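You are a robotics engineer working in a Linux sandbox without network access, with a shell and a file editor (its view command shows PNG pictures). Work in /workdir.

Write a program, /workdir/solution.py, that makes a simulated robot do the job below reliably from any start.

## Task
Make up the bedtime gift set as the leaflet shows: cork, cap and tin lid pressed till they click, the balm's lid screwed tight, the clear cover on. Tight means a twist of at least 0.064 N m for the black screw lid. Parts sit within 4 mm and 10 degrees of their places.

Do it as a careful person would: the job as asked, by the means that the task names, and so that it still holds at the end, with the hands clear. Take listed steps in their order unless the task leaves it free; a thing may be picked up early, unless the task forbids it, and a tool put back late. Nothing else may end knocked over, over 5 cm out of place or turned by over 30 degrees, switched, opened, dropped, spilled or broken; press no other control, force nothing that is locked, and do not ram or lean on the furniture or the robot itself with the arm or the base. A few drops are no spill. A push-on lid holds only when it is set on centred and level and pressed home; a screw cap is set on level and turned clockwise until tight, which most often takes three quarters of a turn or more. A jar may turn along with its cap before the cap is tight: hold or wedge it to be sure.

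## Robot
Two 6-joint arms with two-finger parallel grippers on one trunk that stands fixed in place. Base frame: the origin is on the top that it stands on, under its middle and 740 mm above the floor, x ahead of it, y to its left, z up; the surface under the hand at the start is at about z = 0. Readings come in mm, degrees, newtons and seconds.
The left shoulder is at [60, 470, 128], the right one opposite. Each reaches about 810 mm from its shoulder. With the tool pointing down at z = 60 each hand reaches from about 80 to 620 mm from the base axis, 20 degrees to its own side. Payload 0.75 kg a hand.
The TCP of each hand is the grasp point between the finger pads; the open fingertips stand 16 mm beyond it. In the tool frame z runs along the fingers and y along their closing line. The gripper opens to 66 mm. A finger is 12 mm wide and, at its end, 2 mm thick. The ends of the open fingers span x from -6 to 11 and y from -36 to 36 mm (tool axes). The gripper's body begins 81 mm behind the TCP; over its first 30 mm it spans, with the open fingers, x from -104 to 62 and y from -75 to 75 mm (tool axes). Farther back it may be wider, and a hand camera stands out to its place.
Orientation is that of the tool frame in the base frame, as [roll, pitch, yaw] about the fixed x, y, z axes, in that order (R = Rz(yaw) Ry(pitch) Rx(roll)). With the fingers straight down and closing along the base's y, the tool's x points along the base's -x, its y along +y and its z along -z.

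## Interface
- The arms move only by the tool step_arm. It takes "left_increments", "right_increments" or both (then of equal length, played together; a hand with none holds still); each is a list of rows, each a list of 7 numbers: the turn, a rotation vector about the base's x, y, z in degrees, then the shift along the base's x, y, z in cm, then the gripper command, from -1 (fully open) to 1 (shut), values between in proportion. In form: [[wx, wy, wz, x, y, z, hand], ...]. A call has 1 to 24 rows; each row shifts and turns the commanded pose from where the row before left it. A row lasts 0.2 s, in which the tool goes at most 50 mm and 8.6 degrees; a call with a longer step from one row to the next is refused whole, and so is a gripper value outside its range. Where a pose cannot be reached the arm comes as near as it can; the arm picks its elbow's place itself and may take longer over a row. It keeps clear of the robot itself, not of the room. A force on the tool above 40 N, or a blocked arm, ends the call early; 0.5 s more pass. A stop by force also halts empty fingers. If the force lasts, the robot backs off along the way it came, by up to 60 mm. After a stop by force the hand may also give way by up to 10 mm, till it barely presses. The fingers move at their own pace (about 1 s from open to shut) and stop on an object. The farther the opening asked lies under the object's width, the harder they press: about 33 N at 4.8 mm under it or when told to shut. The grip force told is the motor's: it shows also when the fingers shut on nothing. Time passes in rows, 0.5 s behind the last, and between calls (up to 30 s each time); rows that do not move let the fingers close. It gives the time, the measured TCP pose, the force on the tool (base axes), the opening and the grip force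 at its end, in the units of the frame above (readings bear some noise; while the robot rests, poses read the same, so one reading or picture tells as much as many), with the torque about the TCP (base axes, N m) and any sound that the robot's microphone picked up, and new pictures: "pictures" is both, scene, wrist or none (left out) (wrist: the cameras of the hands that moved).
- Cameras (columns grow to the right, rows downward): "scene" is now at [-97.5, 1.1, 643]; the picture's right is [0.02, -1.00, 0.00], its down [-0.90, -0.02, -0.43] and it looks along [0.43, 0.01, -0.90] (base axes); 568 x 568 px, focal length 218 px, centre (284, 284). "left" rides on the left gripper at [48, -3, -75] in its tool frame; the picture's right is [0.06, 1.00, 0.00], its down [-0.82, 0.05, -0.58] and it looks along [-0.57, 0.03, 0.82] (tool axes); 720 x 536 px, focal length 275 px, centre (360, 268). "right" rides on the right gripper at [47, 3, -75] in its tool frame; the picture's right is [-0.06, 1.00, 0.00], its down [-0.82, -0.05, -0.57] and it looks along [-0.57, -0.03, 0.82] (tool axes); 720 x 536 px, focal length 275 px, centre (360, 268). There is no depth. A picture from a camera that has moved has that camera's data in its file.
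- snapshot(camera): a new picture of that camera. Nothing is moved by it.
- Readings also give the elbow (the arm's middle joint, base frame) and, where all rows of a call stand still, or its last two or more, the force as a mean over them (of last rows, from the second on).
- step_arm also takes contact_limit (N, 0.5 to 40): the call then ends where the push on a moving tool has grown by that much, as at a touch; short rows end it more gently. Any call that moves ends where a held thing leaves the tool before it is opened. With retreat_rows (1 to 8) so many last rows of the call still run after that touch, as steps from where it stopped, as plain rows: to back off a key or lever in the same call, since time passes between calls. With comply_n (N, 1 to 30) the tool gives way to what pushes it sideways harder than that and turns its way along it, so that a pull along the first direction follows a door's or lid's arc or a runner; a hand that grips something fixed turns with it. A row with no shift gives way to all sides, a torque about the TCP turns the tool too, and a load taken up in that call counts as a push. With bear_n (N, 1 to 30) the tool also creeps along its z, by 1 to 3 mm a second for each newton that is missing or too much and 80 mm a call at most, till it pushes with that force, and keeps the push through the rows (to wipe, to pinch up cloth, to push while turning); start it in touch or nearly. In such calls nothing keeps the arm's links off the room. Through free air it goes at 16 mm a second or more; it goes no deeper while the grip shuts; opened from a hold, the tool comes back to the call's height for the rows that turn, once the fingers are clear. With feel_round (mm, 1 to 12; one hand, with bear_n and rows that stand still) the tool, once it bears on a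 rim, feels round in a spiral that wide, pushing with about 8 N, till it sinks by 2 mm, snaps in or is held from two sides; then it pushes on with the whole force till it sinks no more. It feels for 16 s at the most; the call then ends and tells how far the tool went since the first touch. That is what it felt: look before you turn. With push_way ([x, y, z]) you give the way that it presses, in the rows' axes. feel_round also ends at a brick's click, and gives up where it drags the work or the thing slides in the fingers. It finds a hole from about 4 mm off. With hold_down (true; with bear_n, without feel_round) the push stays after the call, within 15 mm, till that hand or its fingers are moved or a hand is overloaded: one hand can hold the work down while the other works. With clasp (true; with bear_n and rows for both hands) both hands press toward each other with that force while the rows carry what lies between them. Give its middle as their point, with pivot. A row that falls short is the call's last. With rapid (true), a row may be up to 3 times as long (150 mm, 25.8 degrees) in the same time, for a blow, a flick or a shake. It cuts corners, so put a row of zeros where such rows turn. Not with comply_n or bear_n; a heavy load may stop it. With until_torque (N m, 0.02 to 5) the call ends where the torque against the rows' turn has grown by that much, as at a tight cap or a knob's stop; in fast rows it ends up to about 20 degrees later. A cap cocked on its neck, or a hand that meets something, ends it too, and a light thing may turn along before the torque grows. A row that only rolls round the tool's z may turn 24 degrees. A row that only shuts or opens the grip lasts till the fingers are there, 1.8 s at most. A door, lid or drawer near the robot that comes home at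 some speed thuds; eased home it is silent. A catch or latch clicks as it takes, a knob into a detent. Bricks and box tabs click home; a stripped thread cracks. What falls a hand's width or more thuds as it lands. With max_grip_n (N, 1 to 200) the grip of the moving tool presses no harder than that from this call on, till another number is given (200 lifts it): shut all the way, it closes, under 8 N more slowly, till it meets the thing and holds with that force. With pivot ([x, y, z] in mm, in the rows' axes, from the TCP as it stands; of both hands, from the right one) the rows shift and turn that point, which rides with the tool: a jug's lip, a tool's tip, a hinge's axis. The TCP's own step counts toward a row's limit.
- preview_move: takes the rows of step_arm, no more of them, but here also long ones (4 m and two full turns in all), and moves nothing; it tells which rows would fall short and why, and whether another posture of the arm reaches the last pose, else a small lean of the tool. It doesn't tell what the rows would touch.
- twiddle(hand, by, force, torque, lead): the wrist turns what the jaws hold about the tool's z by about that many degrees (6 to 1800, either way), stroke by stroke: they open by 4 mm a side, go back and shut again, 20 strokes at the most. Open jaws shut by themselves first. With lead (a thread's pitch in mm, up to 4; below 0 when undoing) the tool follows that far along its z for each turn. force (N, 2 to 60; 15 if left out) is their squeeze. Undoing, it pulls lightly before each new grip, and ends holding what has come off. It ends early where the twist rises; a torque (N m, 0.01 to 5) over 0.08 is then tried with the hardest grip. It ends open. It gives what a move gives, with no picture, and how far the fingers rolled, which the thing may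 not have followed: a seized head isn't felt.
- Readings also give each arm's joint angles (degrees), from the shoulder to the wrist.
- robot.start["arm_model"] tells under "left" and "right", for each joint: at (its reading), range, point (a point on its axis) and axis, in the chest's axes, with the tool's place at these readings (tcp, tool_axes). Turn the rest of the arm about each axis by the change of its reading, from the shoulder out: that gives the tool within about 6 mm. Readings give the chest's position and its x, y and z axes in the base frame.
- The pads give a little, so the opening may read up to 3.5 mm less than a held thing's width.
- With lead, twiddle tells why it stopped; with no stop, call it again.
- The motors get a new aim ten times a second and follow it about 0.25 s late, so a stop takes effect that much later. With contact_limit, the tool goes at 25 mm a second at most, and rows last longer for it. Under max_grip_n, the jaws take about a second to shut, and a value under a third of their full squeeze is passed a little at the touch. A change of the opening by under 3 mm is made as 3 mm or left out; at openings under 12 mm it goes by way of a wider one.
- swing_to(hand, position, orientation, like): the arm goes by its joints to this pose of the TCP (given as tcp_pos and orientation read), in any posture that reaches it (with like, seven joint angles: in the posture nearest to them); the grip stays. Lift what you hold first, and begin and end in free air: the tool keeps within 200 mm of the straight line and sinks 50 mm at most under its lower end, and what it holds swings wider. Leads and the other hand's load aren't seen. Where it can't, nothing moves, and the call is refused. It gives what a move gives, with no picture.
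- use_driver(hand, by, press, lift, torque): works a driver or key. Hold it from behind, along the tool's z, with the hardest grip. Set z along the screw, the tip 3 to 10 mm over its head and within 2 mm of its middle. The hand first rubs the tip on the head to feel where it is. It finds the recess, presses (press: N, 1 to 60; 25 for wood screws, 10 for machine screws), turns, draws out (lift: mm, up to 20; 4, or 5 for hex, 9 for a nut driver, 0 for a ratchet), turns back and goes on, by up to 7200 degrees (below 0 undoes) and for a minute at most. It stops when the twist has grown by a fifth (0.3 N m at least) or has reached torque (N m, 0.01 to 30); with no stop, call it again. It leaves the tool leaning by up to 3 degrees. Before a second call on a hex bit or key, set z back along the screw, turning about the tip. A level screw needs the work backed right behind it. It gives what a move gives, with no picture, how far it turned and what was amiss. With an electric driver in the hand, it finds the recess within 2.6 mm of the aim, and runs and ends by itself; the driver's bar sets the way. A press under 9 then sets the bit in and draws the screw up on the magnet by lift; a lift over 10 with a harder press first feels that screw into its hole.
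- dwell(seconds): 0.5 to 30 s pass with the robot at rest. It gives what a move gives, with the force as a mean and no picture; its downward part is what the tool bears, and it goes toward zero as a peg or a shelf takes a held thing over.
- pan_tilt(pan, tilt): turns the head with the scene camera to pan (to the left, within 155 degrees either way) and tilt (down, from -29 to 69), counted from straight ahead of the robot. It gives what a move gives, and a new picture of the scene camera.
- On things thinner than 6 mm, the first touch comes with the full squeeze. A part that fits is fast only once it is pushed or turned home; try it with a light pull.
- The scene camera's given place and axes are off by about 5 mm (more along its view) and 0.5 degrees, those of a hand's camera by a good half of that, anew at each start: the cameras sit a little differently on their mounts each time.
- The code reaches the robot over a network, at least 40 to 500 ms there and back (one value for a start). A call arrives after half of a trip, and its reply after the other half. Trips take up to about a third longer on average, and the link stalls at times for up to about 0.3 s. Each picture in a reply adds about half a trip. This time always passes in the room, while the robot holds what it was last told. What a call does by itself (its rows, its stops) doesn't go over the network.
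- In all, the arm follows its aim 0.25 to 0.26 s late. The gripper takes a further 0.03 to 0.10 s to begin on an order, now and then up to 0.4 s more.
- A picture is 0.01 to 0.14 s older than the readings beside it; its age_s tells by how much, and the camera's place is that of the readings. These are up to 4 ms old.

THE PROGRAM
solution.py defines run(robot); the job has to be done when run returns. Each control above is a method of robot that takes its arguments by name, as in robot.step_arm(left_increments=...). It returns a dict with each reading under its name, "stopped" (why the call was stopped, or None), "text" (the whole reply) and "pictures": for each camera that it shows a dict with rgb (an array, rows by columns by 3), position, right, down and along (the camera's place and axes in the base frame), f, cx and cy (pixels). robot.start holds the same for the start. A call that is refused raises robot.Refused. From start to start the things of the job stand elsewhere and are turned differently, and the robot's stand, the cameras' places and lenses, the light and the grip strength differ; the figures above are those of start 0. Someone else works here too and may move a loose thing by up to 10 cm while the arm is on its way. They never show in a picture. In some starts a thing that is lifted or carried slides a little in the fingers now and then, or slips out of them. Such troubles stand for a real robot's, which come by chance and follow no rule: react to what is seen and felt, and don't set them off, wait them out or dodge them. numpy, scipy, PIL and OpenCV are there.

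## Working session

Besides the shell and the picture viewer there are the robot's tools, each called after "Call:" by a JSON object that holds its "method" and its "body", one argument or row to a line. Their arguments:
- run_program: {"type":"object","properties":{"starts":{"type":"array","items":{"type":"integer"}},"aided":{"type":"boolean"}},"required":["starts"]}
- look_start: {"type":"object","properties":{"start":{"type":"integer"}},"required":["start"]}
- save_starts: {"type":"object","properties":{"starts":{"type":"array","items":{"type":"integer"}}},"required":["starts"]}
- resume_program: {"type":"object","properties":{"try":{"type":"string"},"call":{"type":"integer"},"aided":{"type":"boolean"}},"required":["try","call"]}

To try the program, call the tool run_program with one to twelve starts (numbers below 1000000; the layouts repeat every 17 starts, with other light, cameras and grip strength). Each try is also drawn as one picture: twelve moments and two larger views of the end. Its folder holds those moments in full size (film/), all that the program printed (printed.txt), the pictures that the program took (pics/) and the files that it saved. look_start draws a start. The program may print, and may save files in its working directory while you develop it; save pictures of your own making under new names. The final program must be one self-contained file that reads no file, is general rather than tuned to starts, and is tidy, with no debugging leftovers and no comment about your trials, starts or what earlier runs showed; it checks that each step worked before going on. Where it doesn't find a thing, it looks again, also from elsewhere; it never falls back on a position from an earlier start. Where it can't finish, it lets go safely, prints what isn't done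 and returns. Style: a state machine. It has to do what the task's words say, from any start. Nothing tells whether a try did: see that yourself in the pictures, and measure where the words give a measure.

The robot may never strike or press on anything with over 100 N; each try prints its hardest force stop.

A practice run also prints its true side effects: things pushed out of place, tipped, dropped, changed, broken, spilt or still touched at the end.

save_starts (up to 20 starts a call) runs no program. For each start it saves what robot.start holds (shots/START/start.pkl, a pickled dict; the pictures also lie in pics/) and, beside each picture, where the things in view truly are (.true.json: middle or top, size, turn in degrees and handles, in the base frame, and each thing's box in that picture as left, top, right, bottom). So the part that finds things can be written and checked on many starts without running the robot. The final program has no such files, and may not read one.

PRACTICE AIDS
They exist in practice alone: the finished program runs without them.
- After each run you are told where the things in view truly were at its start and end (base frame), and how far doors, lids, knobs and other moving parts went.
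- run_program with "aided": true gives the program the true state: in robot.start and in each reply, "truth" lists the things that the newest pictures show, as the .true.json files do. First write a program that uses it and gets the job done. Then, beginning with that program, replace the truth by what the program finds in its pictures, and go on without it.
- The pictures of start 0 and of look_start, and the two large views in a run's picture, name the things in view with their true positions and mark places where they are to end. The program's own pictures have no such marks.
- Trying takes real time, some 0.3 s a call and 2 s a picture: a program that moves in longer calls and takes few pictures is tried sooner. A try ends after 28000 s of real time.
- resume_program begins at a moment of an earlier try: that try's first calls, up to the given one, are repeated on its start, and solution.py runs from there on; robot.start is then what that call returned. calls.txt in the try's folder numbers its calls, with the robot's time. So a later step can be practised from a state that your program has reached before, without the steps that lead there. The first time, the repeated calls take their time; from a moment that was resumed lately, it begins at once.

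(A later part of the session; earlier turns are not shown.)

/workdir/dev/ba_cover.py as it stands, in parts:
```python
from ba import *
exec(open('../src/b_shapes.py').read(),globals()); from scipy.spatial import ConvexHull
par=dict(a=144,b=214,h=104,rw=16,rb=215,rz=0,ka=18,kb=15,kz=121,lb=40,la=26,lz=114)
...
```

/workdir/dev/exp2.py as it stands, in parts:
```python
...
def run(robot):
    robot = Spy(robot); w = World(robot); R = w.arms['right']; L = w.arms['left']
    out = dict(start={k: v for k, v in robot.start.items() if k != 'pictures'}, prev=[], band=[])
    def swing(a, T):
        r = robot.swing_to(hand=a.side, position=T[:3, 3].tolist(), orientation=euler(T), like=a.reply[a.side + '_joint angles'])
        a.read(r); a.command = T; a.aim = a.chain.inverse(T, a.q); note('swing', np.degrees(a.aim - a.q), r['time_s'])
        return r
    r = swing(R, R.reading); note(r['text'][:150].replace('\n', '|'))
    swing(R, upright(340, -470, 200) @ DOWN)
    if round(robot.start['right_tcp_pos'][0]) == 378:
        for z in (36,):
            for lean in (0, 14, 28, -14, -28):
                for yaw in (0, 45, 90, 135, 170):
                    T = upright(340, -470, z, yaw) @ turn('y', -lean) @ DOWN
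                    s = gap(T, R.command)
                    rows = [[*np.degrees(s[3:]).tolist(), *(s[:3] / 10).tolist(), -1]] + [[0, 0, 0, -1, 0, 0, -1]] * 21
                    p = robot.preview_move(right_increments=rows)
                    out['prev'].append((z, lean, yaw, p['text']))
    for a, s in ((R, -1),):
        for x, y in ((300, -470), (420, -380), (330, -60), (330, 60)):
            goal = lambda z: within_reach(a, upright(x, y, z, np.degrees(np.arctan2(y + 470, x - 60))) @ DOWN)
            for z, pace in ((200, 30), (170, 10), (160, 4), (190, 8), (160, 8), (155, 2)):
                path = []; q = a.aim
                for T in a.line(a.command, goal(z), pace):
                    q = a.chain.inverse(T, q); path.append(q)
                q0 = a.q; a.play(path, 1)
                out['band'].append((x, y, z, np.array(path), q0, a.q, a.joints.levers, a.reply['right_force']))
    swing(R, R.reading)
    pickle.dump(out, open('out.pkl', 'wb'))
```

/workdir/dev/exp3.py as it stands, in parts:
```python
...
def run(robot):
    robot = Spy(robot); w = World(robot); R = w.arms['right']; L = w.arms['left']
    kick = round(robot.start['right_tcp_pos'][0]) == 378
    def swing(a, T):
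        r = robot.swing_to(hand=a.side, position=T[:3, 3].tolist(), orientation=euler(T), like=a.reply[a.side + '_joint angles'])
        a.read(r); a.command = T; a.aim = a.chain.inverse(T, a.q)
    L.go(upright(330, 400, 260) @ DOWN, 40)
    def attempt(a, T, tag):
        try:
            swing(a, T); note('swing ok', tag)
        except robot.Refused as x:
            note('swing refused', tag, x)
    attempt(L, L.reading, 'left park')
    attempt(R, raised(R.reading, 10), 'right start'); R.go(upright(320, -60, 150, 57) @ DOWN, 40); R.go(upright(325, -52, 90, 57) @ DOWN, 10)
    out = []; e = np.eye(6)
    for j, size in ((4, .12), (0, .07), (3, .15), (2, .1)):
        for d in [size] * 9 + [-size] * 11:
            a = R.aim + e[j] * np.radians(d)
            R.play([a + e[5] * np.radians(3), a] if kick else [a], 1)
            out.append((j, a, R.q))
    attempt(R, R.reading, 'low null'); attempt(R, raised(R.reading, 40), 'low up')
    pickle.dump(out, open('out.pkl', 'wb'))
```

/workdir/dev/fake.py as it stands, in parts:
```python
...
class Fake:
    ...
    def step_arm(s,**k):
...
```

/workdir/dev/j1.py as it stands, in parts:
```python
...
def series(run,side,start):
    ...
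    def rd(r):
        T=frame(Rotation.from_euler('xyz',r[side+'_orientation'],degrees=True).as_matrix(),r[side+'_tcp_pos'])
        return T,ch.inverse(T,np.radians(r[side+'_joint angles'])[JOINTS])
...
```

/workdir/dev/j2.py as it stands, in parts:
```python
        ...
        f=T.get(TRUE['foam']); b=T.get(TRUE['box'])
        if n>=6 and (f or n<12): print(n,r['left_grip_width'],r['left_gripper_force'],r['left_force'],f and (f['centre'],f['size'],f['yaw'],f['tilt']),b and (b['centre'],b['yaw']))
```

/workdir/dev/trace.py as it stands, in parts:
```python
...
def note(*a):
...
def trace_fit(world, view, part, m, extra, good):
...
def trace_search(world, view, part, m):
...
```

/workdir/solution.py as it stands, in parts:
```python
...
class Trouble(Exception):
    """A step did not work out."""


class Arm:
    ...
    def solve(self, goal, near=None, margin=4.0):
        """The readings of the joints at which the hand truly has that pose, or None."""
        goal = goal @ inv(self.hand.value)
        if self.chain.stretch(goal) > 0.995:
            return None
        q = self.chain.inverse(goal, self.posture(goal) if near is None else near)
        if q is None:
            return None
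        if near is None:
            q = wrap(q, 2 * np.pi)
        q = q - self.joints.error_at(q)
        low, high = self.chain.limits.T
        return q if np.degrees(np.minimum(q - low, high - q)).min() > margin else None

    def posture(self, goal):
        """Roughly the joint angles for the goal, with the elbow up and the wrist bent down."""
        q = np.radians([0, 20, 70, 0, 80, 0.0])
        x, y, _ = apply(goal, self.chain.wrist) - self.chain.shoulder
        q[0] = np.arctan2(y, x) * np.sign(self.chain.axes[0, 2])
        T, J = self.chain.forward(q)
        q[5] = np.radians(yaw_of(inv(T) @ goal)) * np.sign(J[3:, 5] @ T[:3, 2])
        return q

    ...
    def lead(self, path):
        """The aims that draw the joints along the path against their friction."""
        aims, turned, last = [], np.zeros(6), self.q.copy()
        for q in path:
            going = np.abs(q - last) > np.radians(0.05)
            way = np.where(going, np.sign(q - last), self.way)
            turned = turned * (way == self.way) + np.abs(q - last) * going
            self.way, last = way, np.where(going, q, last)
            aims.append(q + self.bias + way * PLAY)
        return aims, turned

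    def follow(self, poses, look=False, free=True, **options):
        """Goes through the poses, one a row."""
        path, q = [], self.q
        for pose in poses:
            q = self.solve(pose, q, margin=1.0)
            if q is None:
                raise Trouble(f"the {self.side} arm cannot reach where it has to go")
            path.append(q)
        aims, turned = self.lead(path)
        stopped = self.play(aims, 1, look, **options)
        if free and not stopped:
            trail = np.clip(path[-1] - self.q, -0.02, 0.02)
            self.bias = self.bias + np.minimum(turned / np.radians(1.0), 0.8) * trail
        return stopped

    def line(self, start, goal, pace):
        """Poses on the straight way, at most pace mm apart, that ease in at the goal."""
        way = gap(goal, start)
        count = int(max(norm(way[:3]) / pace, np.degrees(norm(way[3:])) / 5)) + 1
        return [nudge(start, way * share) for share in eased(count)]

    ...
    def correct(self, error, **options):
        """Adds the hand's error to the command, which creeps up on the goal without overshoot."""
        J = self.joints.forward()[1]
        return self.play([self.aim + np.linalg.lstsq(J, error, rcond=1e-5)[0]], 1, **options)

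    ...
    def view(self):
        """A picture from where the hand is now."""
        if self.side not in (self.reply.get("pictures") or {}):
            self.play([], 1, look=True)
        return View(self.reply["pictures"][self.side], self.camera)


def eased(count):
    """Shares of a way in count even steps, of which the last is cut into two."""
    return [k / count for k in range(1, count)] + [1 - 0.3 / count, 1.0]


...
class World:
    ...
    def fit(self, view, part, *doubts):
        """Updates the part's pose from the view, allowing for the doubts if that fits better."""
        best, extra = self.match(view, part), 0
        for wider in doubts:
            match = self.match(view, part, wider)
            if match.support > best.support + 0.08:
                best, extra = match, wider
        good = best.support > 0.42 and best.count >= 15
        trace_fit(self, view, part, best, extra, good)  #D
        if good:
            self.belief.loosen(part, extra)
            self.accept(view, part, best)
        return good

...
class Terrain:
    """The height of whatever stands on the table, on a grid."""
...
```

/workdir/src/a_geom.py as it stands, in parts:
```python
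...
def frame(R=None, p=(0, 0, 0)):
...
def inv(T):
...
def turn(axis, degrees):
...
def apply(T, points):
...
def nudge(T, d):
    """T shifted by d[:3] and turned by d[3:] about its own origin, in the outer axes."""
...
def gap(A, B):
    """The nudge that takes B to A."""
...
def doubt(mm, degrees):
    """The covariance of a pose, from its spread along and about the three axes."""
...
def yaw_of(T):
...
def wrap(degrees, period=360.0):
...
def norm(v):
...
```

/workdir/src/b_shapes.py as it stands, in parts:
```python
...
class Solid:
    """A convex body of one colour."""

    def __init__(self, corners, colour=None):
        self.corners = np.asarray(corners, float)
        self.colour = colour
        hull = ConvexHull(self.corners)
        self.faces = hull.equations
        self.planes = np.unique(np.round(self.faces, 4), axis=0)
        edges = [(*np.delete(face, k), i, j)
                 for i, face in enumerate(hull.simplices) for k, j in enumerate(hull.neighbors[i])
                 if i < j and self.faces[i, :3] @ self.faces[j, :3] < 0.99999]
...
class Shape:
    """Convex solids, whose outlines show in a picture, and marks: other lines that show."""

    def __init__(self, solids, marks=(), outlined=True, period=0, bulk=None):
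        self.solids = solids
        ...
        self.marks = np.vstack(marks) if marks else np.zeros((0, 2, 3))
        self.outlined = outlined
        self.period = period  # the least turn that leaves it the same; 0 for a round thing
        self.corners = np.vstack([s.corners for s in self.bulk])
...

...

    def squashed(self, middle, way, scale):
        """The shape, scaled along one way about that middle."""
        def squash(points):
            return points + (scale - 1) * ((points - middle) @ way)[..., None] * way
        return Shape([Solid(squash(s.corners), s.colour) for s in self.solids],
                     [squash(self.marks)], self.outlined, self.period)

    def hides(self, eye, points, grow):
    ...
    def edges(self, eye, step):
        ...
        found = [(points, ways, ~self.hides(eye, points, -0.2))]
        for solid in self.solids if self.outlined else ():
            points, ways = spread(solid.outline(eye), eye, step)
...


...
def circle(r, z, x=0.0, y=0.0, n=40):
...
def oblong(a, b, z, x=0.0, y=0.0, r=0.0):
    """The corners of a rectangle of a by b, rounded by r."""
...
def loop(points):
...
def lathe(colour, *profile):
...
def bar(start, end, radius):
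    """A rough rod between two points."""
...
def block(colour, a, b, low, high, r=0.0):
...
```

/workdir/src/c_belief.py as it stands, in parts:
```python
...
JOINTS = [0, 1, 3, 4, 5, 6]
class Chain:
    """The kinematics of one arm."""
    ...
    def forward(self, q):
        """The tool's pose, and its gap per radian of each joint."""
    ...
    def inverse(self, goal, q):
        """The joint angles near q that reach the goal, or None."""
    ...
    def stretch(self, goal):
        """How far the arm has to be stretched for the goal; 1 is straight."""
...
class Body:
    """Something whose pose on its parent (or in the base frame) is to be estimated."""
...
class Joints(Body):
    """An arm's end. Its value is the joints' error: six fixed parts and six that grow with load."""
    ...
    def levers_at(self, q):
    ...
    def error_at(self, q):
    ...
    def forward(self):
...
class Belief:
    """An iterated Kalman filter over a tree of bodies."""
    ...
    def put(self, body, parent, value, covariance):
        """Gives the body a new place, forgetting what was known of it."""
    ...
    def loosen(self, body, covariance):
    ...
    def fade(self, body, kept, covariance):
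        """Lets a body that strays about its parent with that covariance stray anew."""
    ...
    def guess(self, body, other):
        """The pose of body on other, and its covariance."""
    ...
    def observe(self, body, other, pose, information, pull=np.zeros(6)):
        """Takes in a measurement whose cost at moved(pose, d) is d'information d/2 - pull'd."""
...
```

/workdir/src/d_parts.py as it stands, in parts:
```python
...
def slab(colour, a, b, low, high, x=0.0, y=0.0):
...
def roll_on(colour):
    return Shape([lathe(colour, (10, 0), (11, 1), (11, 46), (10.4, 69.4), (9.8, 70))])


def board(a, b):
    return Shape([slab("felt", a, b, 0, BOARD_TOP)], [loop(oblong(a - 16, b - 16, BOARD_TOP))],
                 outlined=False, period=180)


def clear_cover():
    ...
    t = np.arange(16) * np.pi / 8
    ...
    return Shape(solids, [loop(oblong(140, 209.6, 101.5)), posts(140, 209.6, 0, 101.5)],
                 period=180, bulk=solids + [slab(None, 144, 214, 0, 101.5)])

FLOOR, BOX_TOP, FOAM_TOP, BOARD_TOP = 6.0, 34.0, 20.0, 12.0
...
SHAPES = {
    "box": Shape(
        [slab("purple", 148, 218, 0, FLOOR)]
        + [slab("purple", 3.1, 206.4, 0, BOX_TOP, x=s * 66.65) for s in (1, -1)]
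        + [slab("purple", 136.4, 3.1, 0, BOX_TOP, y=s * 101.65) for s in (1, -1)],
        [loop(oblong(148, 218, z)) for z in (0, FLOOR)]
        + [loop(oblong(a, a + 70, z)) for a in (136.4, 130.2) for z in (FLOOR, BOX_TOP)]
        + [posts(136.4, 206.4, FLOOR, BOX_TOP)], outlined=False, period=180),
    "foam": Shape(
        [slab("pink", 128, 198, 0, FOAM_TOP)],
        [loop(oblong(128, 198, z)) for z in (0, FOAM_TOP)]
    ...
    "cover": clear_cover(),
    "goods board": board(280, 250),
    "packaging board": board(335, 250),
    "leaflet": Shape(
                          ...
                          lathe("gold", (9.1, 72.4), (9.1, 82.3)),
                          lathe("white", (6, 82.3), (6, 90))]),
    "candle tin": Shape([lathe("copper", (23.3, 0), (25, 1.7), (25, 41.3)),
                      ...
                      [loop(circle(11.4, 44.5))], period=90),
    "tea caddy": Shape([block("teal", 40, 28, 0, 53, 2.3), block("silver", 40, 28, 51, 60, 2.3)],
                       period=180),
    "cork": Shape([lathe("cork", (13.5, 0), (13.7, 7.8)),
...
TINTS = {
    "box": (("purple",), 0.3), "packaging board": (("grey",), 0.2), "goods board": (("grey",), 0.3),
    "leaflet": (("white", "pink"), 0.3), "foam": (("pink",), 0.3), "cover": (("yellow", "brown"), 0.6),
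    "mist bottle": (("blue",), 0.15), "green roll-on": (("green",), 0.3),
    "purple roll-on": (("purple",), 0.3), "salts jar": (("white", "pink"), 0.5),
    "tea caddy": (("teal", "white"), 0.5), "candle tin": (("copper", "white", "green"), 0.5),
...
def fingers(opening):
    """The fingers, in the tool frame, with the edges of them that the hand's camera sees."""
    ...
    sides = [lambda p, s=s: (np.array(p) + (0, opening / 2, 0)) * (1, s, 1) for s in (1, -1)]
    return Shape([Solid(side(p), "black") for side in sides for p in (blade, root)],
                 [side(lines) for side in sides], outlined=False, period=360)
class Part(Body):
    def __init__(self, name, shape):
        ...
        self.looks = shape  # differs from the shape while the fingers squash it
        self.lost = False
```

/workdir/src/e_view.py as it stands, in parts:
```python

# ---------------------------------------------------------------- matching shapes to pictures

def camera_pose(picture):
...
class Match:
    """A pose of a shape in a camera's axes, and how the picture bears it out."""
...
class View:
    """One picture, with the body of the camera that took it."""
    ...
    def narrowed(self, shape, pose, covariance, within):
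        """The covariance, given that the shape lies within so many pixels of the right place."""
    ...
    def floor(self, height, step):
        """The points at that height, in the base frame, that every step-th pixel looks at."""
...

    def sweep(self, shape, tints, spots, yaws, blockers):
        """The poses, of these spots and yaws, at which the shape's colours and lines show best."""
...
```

```bash
cd /workdir && python3 - <<'E'
import re
p='src/b_shapes.py'; s=open(p).read()
s=s.replace('''    """A convex body of one colour."""

    def __init__(self, corners, colour=None):''','''    """A convex body. Its outline counts as a line only if it is given a colour."""

    def __init__(self, corners, colour=None):''')
s=s.replace("def __init__(self, solids, marks=(), outlined=True, period=0, bulk=None):","def __init__(self, solids, marks=(), period=0, bulk=None):")
s=s.replace("        self.outlined = outlined\n","")
s=s.replace('''    def squashed(self, middle, way, scale):
        """The shape, scaled along one way about that middle."""
        def squash(points):
            return points + (scale - 1) * ((points - middle) @ way)[..., None] * way
        return Shape([Solid(squash(s.corners), s.colour) for s in self.solids],
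                     [squash(self.marks)], self.outlined, self.period)
''','''    def mapped(self, T):
        """The shape, moved or squashed."""
        return Shape([Solid(apply(T, s.corners), s.colour) for s in self.solids],
                     [apply(T, self.marks)], self.period)
''')
s=s.replace("for solid in self.solids if self.outlined else ():","for solid in (s for s in self.solids if s.colour):")
open(p,'w').write(s)

p='src/d_parts.py'; s=open(p).read()
s=s.replace('slab("purple"','slab(None').replace('slab("pink"','slab(None').replace('slab("felt"','slab(None')
s=s.replace(''',
                 outlined=False, period=180)''',''', period=180)''').replace(", outlined=False","")
s=s.replace('Solid(side(p), "black")','Solid(side(p))')
s=s.replace('''(10.4, 69.4), (9.8, 70))])''','''(10.4, 69.4), (9.8, 70))],
                 [loop(circle(10.2, 70))])''')
s=s.replace('''lathe("white", (6, 82.3), (6, 90))]),''','''lathe(None, (6, 82.3), (6, 90))], [loop(circle(6.1, 90))]),''')
s=s.replace('''block("silver", 40, 28, 51, 60, 2.3)],
                       period=180),''','''block(None, 40, 28, 51, 60, 2.3)],
                       [loop(oblong(38.6, 25.8, 60, r=1))], period=180),''')
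s=s.replace("        self.lost = False\n","        self.trust = 0.0  # how well pictures have borne out its place; 0 if it is missing\n")
open(p,'w').write(s)

p='src/e_view.py'; s=open(p).read()
s=s.replace('''    def sweep(self, shape, tints''','''    def sweep(self, shape, tints''')
open(p,'w').write(s)
E
sed -n '/^class Terrain/,$p' src/g_world.py > /tmp/terr.py
cat > src/g_world.py <<'E'


# ---------------------------------------------------------------- keeping track of the things

FOUND, SURE = 0.5, 0.85  # levels of trust
FLATS = {"packaging board": BOARD_TOP, "goods board": BOARD_TOP, "box": FLOOR, "foam": FOAM_TOP}
BOARDS = ("packaging board", "goods board")


def on_plane(mm, degrees):
    return doubt((mm, mm, 0), (0, 0, degrees))


def covers(part, points):
    """Which points lie over or under the part."""
    local = apply(inv(part.pose()), points)[..., :2]
    if not part.shape.period:
        return np.linalg.norm(local, axis=-1) < part.shape.radius
    return (np.abs(local) < part.shape.corners[:, :2].max(0)).all(-1)


def rides_on(body, other):
    return body.parent is not None and (body.parent is other or rides_on(body.parent, other))


def weight(match):
    """How far a match counts as a find: less if much of the thing is hidden."""
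    return match.merit * min(1, 0.55 + 0.6 * match.seen)


class World:
    def __init__(self, robot):
        self.robot = robot
        self.belief = Belief()
        self.arms = {side: Arm(robot, side, self.belief) for side in ("left", "right")}
        self.head = Body()
        self.parts = {name: Part(name, SHAPES[name]) for name in TINTS}

    def present(self):
        return [part for part in self.parts.values() if part.trust]

    def scene(self, reply):
        picture = reply["pictures"]["scene"]
        self.belief.put(self.head, None, camera_pose(picture), doubt((5, 5, 8), 0.5))
        return View(picture, self.head)

    def blockers(self, view, *left_out):
        eye = view.camera.pose()
        things = [part for part in self.present() if part.name not in BOARDS and part not in left_out]
        things += [arm.fingers for arm in self.arms.values()]
        return ([(thing.looks, inv(thing.pose()) @ eye) for thing in things]
                + [(arm.base if arm.camera is view.camera else arm.links, eye) for arm in self.arms.values()])

    def laden(self, part):
        """The part and all that rides on it, and their shape as a whole."""
        group = [part] + [other for other in self.present() if rides_on(other, part)]
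        if len(group) == 1:
            return group, part.looks
        shapes = [member.looks.mapped(inv(part.pose()) @ member.pose()) for member in group]
        return group, Shape([solid for shape in shapes for solid in shape.solids],
                            [shape.marks for shape in shapes], 360)

    def match(self, view, part, extra=0):
        pose, covariance = self.belief.guess(part, view.camera)
        group, shape = self.laden(part) if part.name == "box" else ([part], part.looks)
        return view.match(shape, pose, covariance + extra, self.blockers(view, *group))

    def accept(self, view, part, match, slack=0.1):
        temper = np.linalg.inv(np.eye(6) + match.information @ doubt(slack, slack))
        self.belief.observe(part, view.camera, match.pose, temper @ match.information, temper @ match.pull)

    def fit(self, view, part, *doubts, least=0.45, slack=0.1):
        """Updates the part's pose from the view, allowing for the doubts if that fits better.

        Tells whether the part was there, or None if too little of it is in sight.
        """
        best, extra = self.match(view, part), 0
        for wider in doubts:
            if best.merit < 0.8 and best.seen > 0.2:
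                match = self.match(view, part, wider)
                if match.merit > best.merit + 0.07:
                    best, extra = match, wider
        good = best.support > least and best.seen > 0.12
        trace_fit(self, view, part, best, extra, good, least)  #D
        if good:
            self.belief.loosen(part, extra)
            self.accept(view, part, best, slack)
            return True
        return False if best.seen > 0.45 else None

    def scan(self, view):
        """Checks the loose things near the camera, the clearest first, and seeks the doubtful ones."""
        eye = view.camera.pose()[:3, 3]
        near = [part for part in self.present() if not part.parent and part.name != "leaflet"
                and norm(part.pose()[:3, 3] - eye) < 520]
        for part in near:
            self.belief.loosen(part, on_plane(0.2, 0.1 * bool(part.shape.period)))
        for part in [part for part in near if not self.fit(view, part, least=0.72, slack=0.2)]:
            there = self.fit(view, part, on_plane(5, 4), slack=0.3)
            if there is False:
                part.trust = 0.0
            if not there:
                near.remove(part)
        for part in near:
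            part.trust += 0.3
        self.search(view, [part for part in self.parts.values()
                           if part.trust < SURE and part.name != "leaflet"])
        return near

    def search(self, view, parts):
        """Seeks the parts all over the view; a better find replaces a doubtful one."""
        for group in ([p for p in parts if p.shape.radius > 50], [p for p in parts if p.shape.radius <= 50]):
            finds = {part: self.best_place(view, part) for part in group}
            while finds:
                part = max(finds, key=lambda p: weight(finds[p][0]))
                match, place = finds.pop(part)
                if weight(match) > max(FOUND, part.trust):
                    self.stand(part, place)
                    self.accept(view, part, match, 0.3)
                    part.trust = weight(match)
                    for other, (_, spot) in finds.items():
                        if spot is not None and norm(spot[:2, 3] - place[:2, 3]) < 40 + part.shape.radius:
                            finds[other] = self.best_place(view, other)

    def best_place(self, view, part):
        group, shape = self.laden(part)
        blockers = self.blockers(view, *group)
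        half = 45 if part.name == "leaflet" else shape.period / 2
        yaws = np.arange(-half, half, max(3, 300 / shape.radius)) if half else [0]
        tints = TINTS[part.name] if len(group) == 1 else (("purple", "pink"), 0.15)
        spread_of = np.sqrt(self.belief.guess(view.camera, None)[1].diagonal())
        tilt = 0.3 + np.degrees(spread_of[3:].max())
        loose = doubt((30, 30, 0.5 + spread_of[:3].max()), (tilt, tilt, 20))
        base, best, place = inv(view.camera.pose()), Match(None), None
        for pose in view.sweep(shape, tints, self.spots(view, group), yaws, blockers):
            match = view.match(shape, base @ pose, view.narrowed(shape, base @ pose, loose, 2.5), blockers)
            if match.seen > 0.35 and weight(match) > weight(best):
                best, place = match, pose
        trace_search(self, view, part, best)  #D
        return best, place

    def spots(self, view, group):
        """The free places in view where the group's first part could stand."""
        size = group[0].shape.radius
        others = [other for other in self.present() if other not in group]
        flats = [other for other in others if other.name in FLATS and group[0].name not in BOARDS
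                 and other.shape.radius > size]
        levels = [0] + [flat.pose()[2, 3] + FLATS[flat.name] for flat in flats]
        found = []
        for level in {round(level) for level in levels}:
            spots = view.floor(level, 3 if size < 50 else 4)
            under = np.array([np.ones(len(spots))] + [covers(flat, spots) for flat in flats])
            found.append(spots[np.round((under.T * levels).max(1)) == level])
        spots = np.vstack(found)
        spots = spots[(np.abs(spots[:, :2] - (350, 0)) < (350 if size > 200 else 280, 600)).all(1)]
        for other in others:
            if other not in flats and (group[0].name in BOARDS) <= (other.name in BOARDS):
                spots = spots[~covers(other, spots)]
        return spots

    def stand(self, part, pose):
        """Sets the part down; one without a front is taken to face the way the goods board does."""
        board = self.parts["goods board"]
        if board.trust and not part.shape.period:
            pose = pose @ turn("z", yaw_of(board.pose()))
        self.belief.put(part, None, pose, doubt((30, 30, 0.4), (0.1, 0.1, 20 * bool(part.shape.period))))

    def terrain(self, *left_out):
        solids = [apply(part.pose(), solid.corners) for part in self.parts.values()
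                  if part.value is not None and part not in left_out for solid in part.shape.bulk]
        return Terrain(solids + [solid.corners for arm in self.arms.values() for solid in arm.base.solids])


E
cat /tmp/terr.py >> src/g_world.py
cat > src/f_arm.py <<'E'


# ---------------------------------------------------------------- moving an arm

PLAY = np.radians([0.2, 0.85, 0.48, 0.25, 0.3, 0.22])  # how far friction makes each joint trail
SAG = np.radians([0, 2.3, 1.1, 0, 0, 0])  # how far the arm's weight draws it, per metre of lever
STIFFNESS = np.array([62, 111, 144, 8, 54, 5.6]) * 1e3  # N mm per radian
SLACK = doubt(0.6, 0.2)  # what the arm's model leaves unexplained
SHOULDER, ROLL, FINE = 1, 5, [0, 3, 4, 5]
WIDEST = 66.0


class Trouble(Exception):
    """A step did not work out."""


class Arm:
    def __init__(self, robot, side, belief):
        self.robot, self.side, self.belief = robot, side, belief
        self.chain = Chain(robot.start, side)
        self.base = Shape([Solid(np.vstack([circle(r, z, *self.chain.shoulder[:2], n=16) for z in (0, top)]))
                           for r, top in ((92, 135), (45, 330))])
        errors = np.radians([1.3, 0.6, 0.6, 2.3, 2.3, 2.3, 0.01, 1.5, 1.5, 2, 2, 0.01])
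        self.joints = belief.put(Joints(self.chain), None, np.zeros(12), np.diag(errors ** 2))
        self.hand = belief.put(Body(), self.joints, np.eye(4), SLACK)
        self.fingers = belief.put(Part("fingers", None), self.hand, np.eye(4), doubt(0.4, 0.1))
        self.sounds = ""
        self.read(robot.start)
        mount = inv(self.reading) @ camera_pose(robot.start["pictures"][side])
        self.camera = belief.put(Body(), self.hand, mount, doubt(2.5, 0.25))
        self.bias, self.way = np.zeros(6), np.zeros(6)
        self.opening = WIDEST
        self.load = None
        self.let_drift()

    def read(self, reply):
        self.reply = reply
        self.sounds += " " + str(reply.get("heard") or "")
        turned = Rotation.from_euler("xyz", reply[self.side + "_orientation"], degrees=True)
        self.reading = frame(turned.as_matrix(), reply[self.side + "_tcp_pos"])
        angles = np.radians(reply[self.side + "_joint angles"])[JOINTS]
        exact = self.chain.inverse(self.reading, angles)
        self.q = angles if exact is None else exact
        self.belief.fade(self.hand, np.exp(-norm(self.q - self.joints.q)), SLACK)
        self.joints.read(self.q)
        self.width = reply[self.side + "_grip_width"]
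        self.squeeze = reply[self.side + "_gripper_force"]
        self.fingers.looks = fingers(round(self.width))
        elbow, wrist = reply[self.side + "_elbow"], apply(self.reading, self.chain.wrist)
        hand = np.vstack([oblong(166, 150, z, x=-21) for z in (-81, -120)] + [oblong(20, 80, 16)])
        self.links = Shape([self.base.solids[0], bar(self.chain.shoulder, elbow, 45), bar(elbow, wrist, 45),
                            bar(wrist, apply(self.reading, (0, 0, -100)), 45), Solid(apply(self.reading, hand))])

    def pose(self):
        return self.hand.pose()

    def solve(self, goal, near=None, margin=4.0):
        """The readings of the joints at which the hand truly has that pose, or None."""
        goal = goal @ inv(self.hand.value)
        if self.chain.stretch(goal) > 0.995:
            return None
        q = self.chain.inverse(goal, self.posture(goal) if near is None else near)
        if q is None:
            return None
        if near is None:
            q = wrap(q, 2 * np.pi)
        q = q - self.joints.error_at(q)
        low, high = self.chain.limits.T
        return q if np.degrees(np.minimum(q - low, high - q)).min() > margin else None

    def posture(self, goal):
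        """Roughly the joint angles for the goal, with the elbow up and the wrist bent down."""
        q = np.radians([0, 20, 70, 0, 80, 0.0])
        x, y, _ = apply(goal, self.chain.wrist) - self.chain.shoulder
        q[0] = np.arctan2(y, x) * np.sign(self.chain.axes[0, 2])
        T, J = self.chain.forward(q)
        q[ROLL] = np.radians(yaw_of(inv(T) @ goal)) * np.sign(J[3:, ROLL] @ T[:3, 2])
        return q

    def rates(self, point):
        """How a point that rides with the hand shifts and turns per radian of each joint."""
        T, J = self.joints.forward()
        return np.vstack([J[:3] + np.cross(J[3:].T, point - T[:3, 3]).T, J[3:]])

    def let_drift(self):
        """The commanded pose is no longer known, except that it is near the measured one."""
        self.command, self.aim, self.adrift = self.reading, self.q, True

    def anchor(self):
        """In free air: makes the commanded pose known again."""
        if self.adrift:
            orientation = Rotation.from_matrix(self.command[:3, :3]).as_euler("xyz", degrees=True)
            try:
                self.read(self.robot.swing_to(
                    hand=self.side, position=self.command[:3, 3].tolist(), orientation=orientation.tolist(),
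                    like=self.reply[self.side + "_joint angles"]))
            except self.robot.Refused:
                note("anchor refused")  #D
                return
            self.adrift = False

    def play(self, aims, hold=0, look=False):
        """Sends joint aims, one a row."""
        rows, grip = [], 1 - 2 * self.opening / WIDEST
        for aim in aims:
            pose = self.chain.forward(aim)[0]
            step = gap(pose, self.command)
            count = int(max(norm(step[:3]) / 48, np.degrees(norm(step[3:])) / 8.4)) + 1
            rows += [[*np.degrees(step[3:] / count).tolist(), *(step[:3] / 10 / count).tolist(), grip]] * count
            self.command, self.aim = pose, aim
        rows += [[0, 0, 0, 0, 0, 0, grip]] * hold
        for first in range(0, len(rows), 24):
            pictures = "wrist" if look and first + 24 >= len(rows) else "none"
            self.read(self.robot.step_arm(**{self.side + "_increments": rows[first:first + 24]},
                                          pictures=pictures))
            short = any(key.startswith(self.side + " hand out of reach") for key in self.reply)
            if self.reply["stopped"] or short:
                self.let_drift()
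                raise Trouble(f"the {self.side} arm stopped: {self.reply['stopped'] or 'out of reach'}")

    def rest(self, q):
        """The aim that holds the joints at q with no help from friction."""
        return q + SAG * self.joints.levers_at(q) + self.bias

    def lead(self, path):
        """The aims that draw the joints along the path against their friction."""
        aims, turned, last = [], np.zeros(6), self.q.copy()
        for q in path:
            going = np.abs(q - last) > np.radians(0.05)
            way = np.where(going, np.sign(q - last), self.way)
            turned = turned * (way == self.way) + np.abs(q - last) * going
            self.way, last = way, np.where(going, q, last)
            aims.append(self.rest(q) + way * PLAY)
        return aims, turned

    def follow(self, poses, look=False, free=True, shake=0.0):
        """Goes through the poses, one a row. In free air it learns how far the joints trail."""
        path, q = [], self.q
        for pose in poses:
            q = self.solve(pose, q, margin=1.0)
            if q is None:
                raise Trouble(f"the {self.side} arm cannot reach where it has to go")
            path.append(q)
        aims, turned = self.lead(path)
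        if shake:
            aims += [aims[-1], *shaken(self.rest(q), shake)]
            turned[FINE], self.way = np.inf, np.zeros(6)
        self.play(aims, 1, look)
        if free:
            self.bias += np.minimum(turned / np.radians(1.0), 0.8) * np.clip(q - self.q, -0.02, 0.02)

    def line(self, start, goal, pace):
        """Poses on the straight way, at most pace mm apart, that ease in at the goal."""
        way = gap(goal, start)
        count = int(max(norm(way[:3]) / pace, np.degrees(norm(way[3:])) / 5)) + 1
        return [nudge(start, way * share) for share in eased(count)]

    def go(self, goal, pace=20, **options):
        self.follow(self.line(self.pose(), goal, pace), **options)

    def correct(self, error, look=False):
        """Adds the hand's error to the command, which creeps up on the goal without overshoot."""
        self.play([self.aim + np.linalg.lstsq(self.joints.forward()[1], error, rcond=1e-5)[0]], 1, look)

    def trim(self, point, error, shake, look=False):
        """Takes out a point's level error and its yaw with the joints that follow small orders."""
        weights = np.array([10, 10, 0, 60, 60, 1000])
        aim = self.aim.copy()
        aim[FINE] += np.linalg.lstsq(self.rates(point)[:, FINE] * weights[:, None],
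                                     error * weights, rcond=None)[0]
        self.play(shaken(aim, shake), 1, look)

    def sink(self, point, depth, wiggle=0.0, look=False):
        """Lowers the point by the shoulder alone, which keeps it on a known arc."""
        rate = self.rates(point)[2, SHOULDER]
        first = self.rest(self.q)[SHOULDER] - np.sign(rate) * PLAY[SHOULDER]
        aims = np.tile(self.aim, (int(depth / 2) + 2, 1))
        aims[:, SHOULDER] = first - np.linspace(0, depth, len(aims)) / rate
        aims[:-1, ROLL] += np.radians(wiggle) * (-1) ** np.arange(len(aims) - 1)
        self.way[SHOULDER] = -np.sign(rate)
        self.play(aims, 1, look)

    def bear(self, q, point, force):
        """From the joint angles q, at which the point touches, presses straight down."""
        give = -force * self.rates(point)[2] / STIFFNESS
        aim = self.rest(q) + give + PLAY * np.tanh(give / PLAY)
        self.play([self.aim + (aim - self.aim) * share for share in (0.33, 0.67, 1)], 1)

    def set_fingers(self, opening, look=False):
        self.opening = float(np.clip(opening, 0, WIDEST))
        self.play([], 3, look)

    def view(self):
        """A picture from where the hand is now."""
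        pictures = self.reply.get("pictures") or {}
        if self.side not in pictures:
            pictures = self.robot.snapshot(camera=self.side)["pictures"]
        return View(pictures[self.side], self.camera)


def eased(count):
    """Shares of a way in count even steps, of which the last is cut into two."""
    return [k / count for k in range(1, count)] + [1 - 0.3 / count, 1.0]


def shaken(aim, degrees):
    """The aim with a jerk of the hand's roll, which frees the light joints from friction."""
    return [aim, aim + np.radians(degrees) * np.eye(6)[ROLL], aim]
E
sed -n 1,200p dev/exp3.py | head -30; grep -n "snapshot" dev/*.py | head -3
```

```text
def euler(T):
    return Rotation.from_matrix(T[:3, :3]).as_euler('xyz', degrees=True).tolist()


def run(robot):
    robot = Spy(robot); w = World(robot); R = w.arms['right']; L = w.arms['left']
    kick = round(robot.start['right_tcp_pos'][0]) == 378
    def swing(a, T):
        r = robot.swing_to(hand=a.side, position=T[:3, 3].tolist(), orientation=euler(T), like=a.reply[a.side + '_joint angles'])
        a.read(r); a.command = T; a.aim = a.chain.inverse(T, a.q)
    L.go(upright(330, 400, 260) @ DOWN, 40)
    def attempt(a, T, tag):
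        try:
            swing(a, T); note('swing ok', tag)
        except robot.Refused as x:
            note('swing refused', tag, x)
    attempt(L, L.reading, 'left park')
    attempt(R, raised(R.reading, 10), 'right start'); R.go(upright(320, -60, 150, 57) @ DOWN, 40); R.go(upright(325, -52, 90, 57) @ DOWN, 10)
    out = []; e = np.eye(6)
    for j, size in ((4, .12), (0, .07), (3, .15), (2, .1)):
        for d in [size] * 9 + [-size] * 11:
            a = R.aim + e[j] * np.radians(d)
            R.play([a + e[5] * np.radians(3), a] if kick else [a], 1)
            out.append((j, a, R.q))
    attempt(R, R.reading, 'low null'); attempt(R, raised(R.reading, 40), 'low up')
    pickle.dump(out, open('out.pkl', 'wb'))
```

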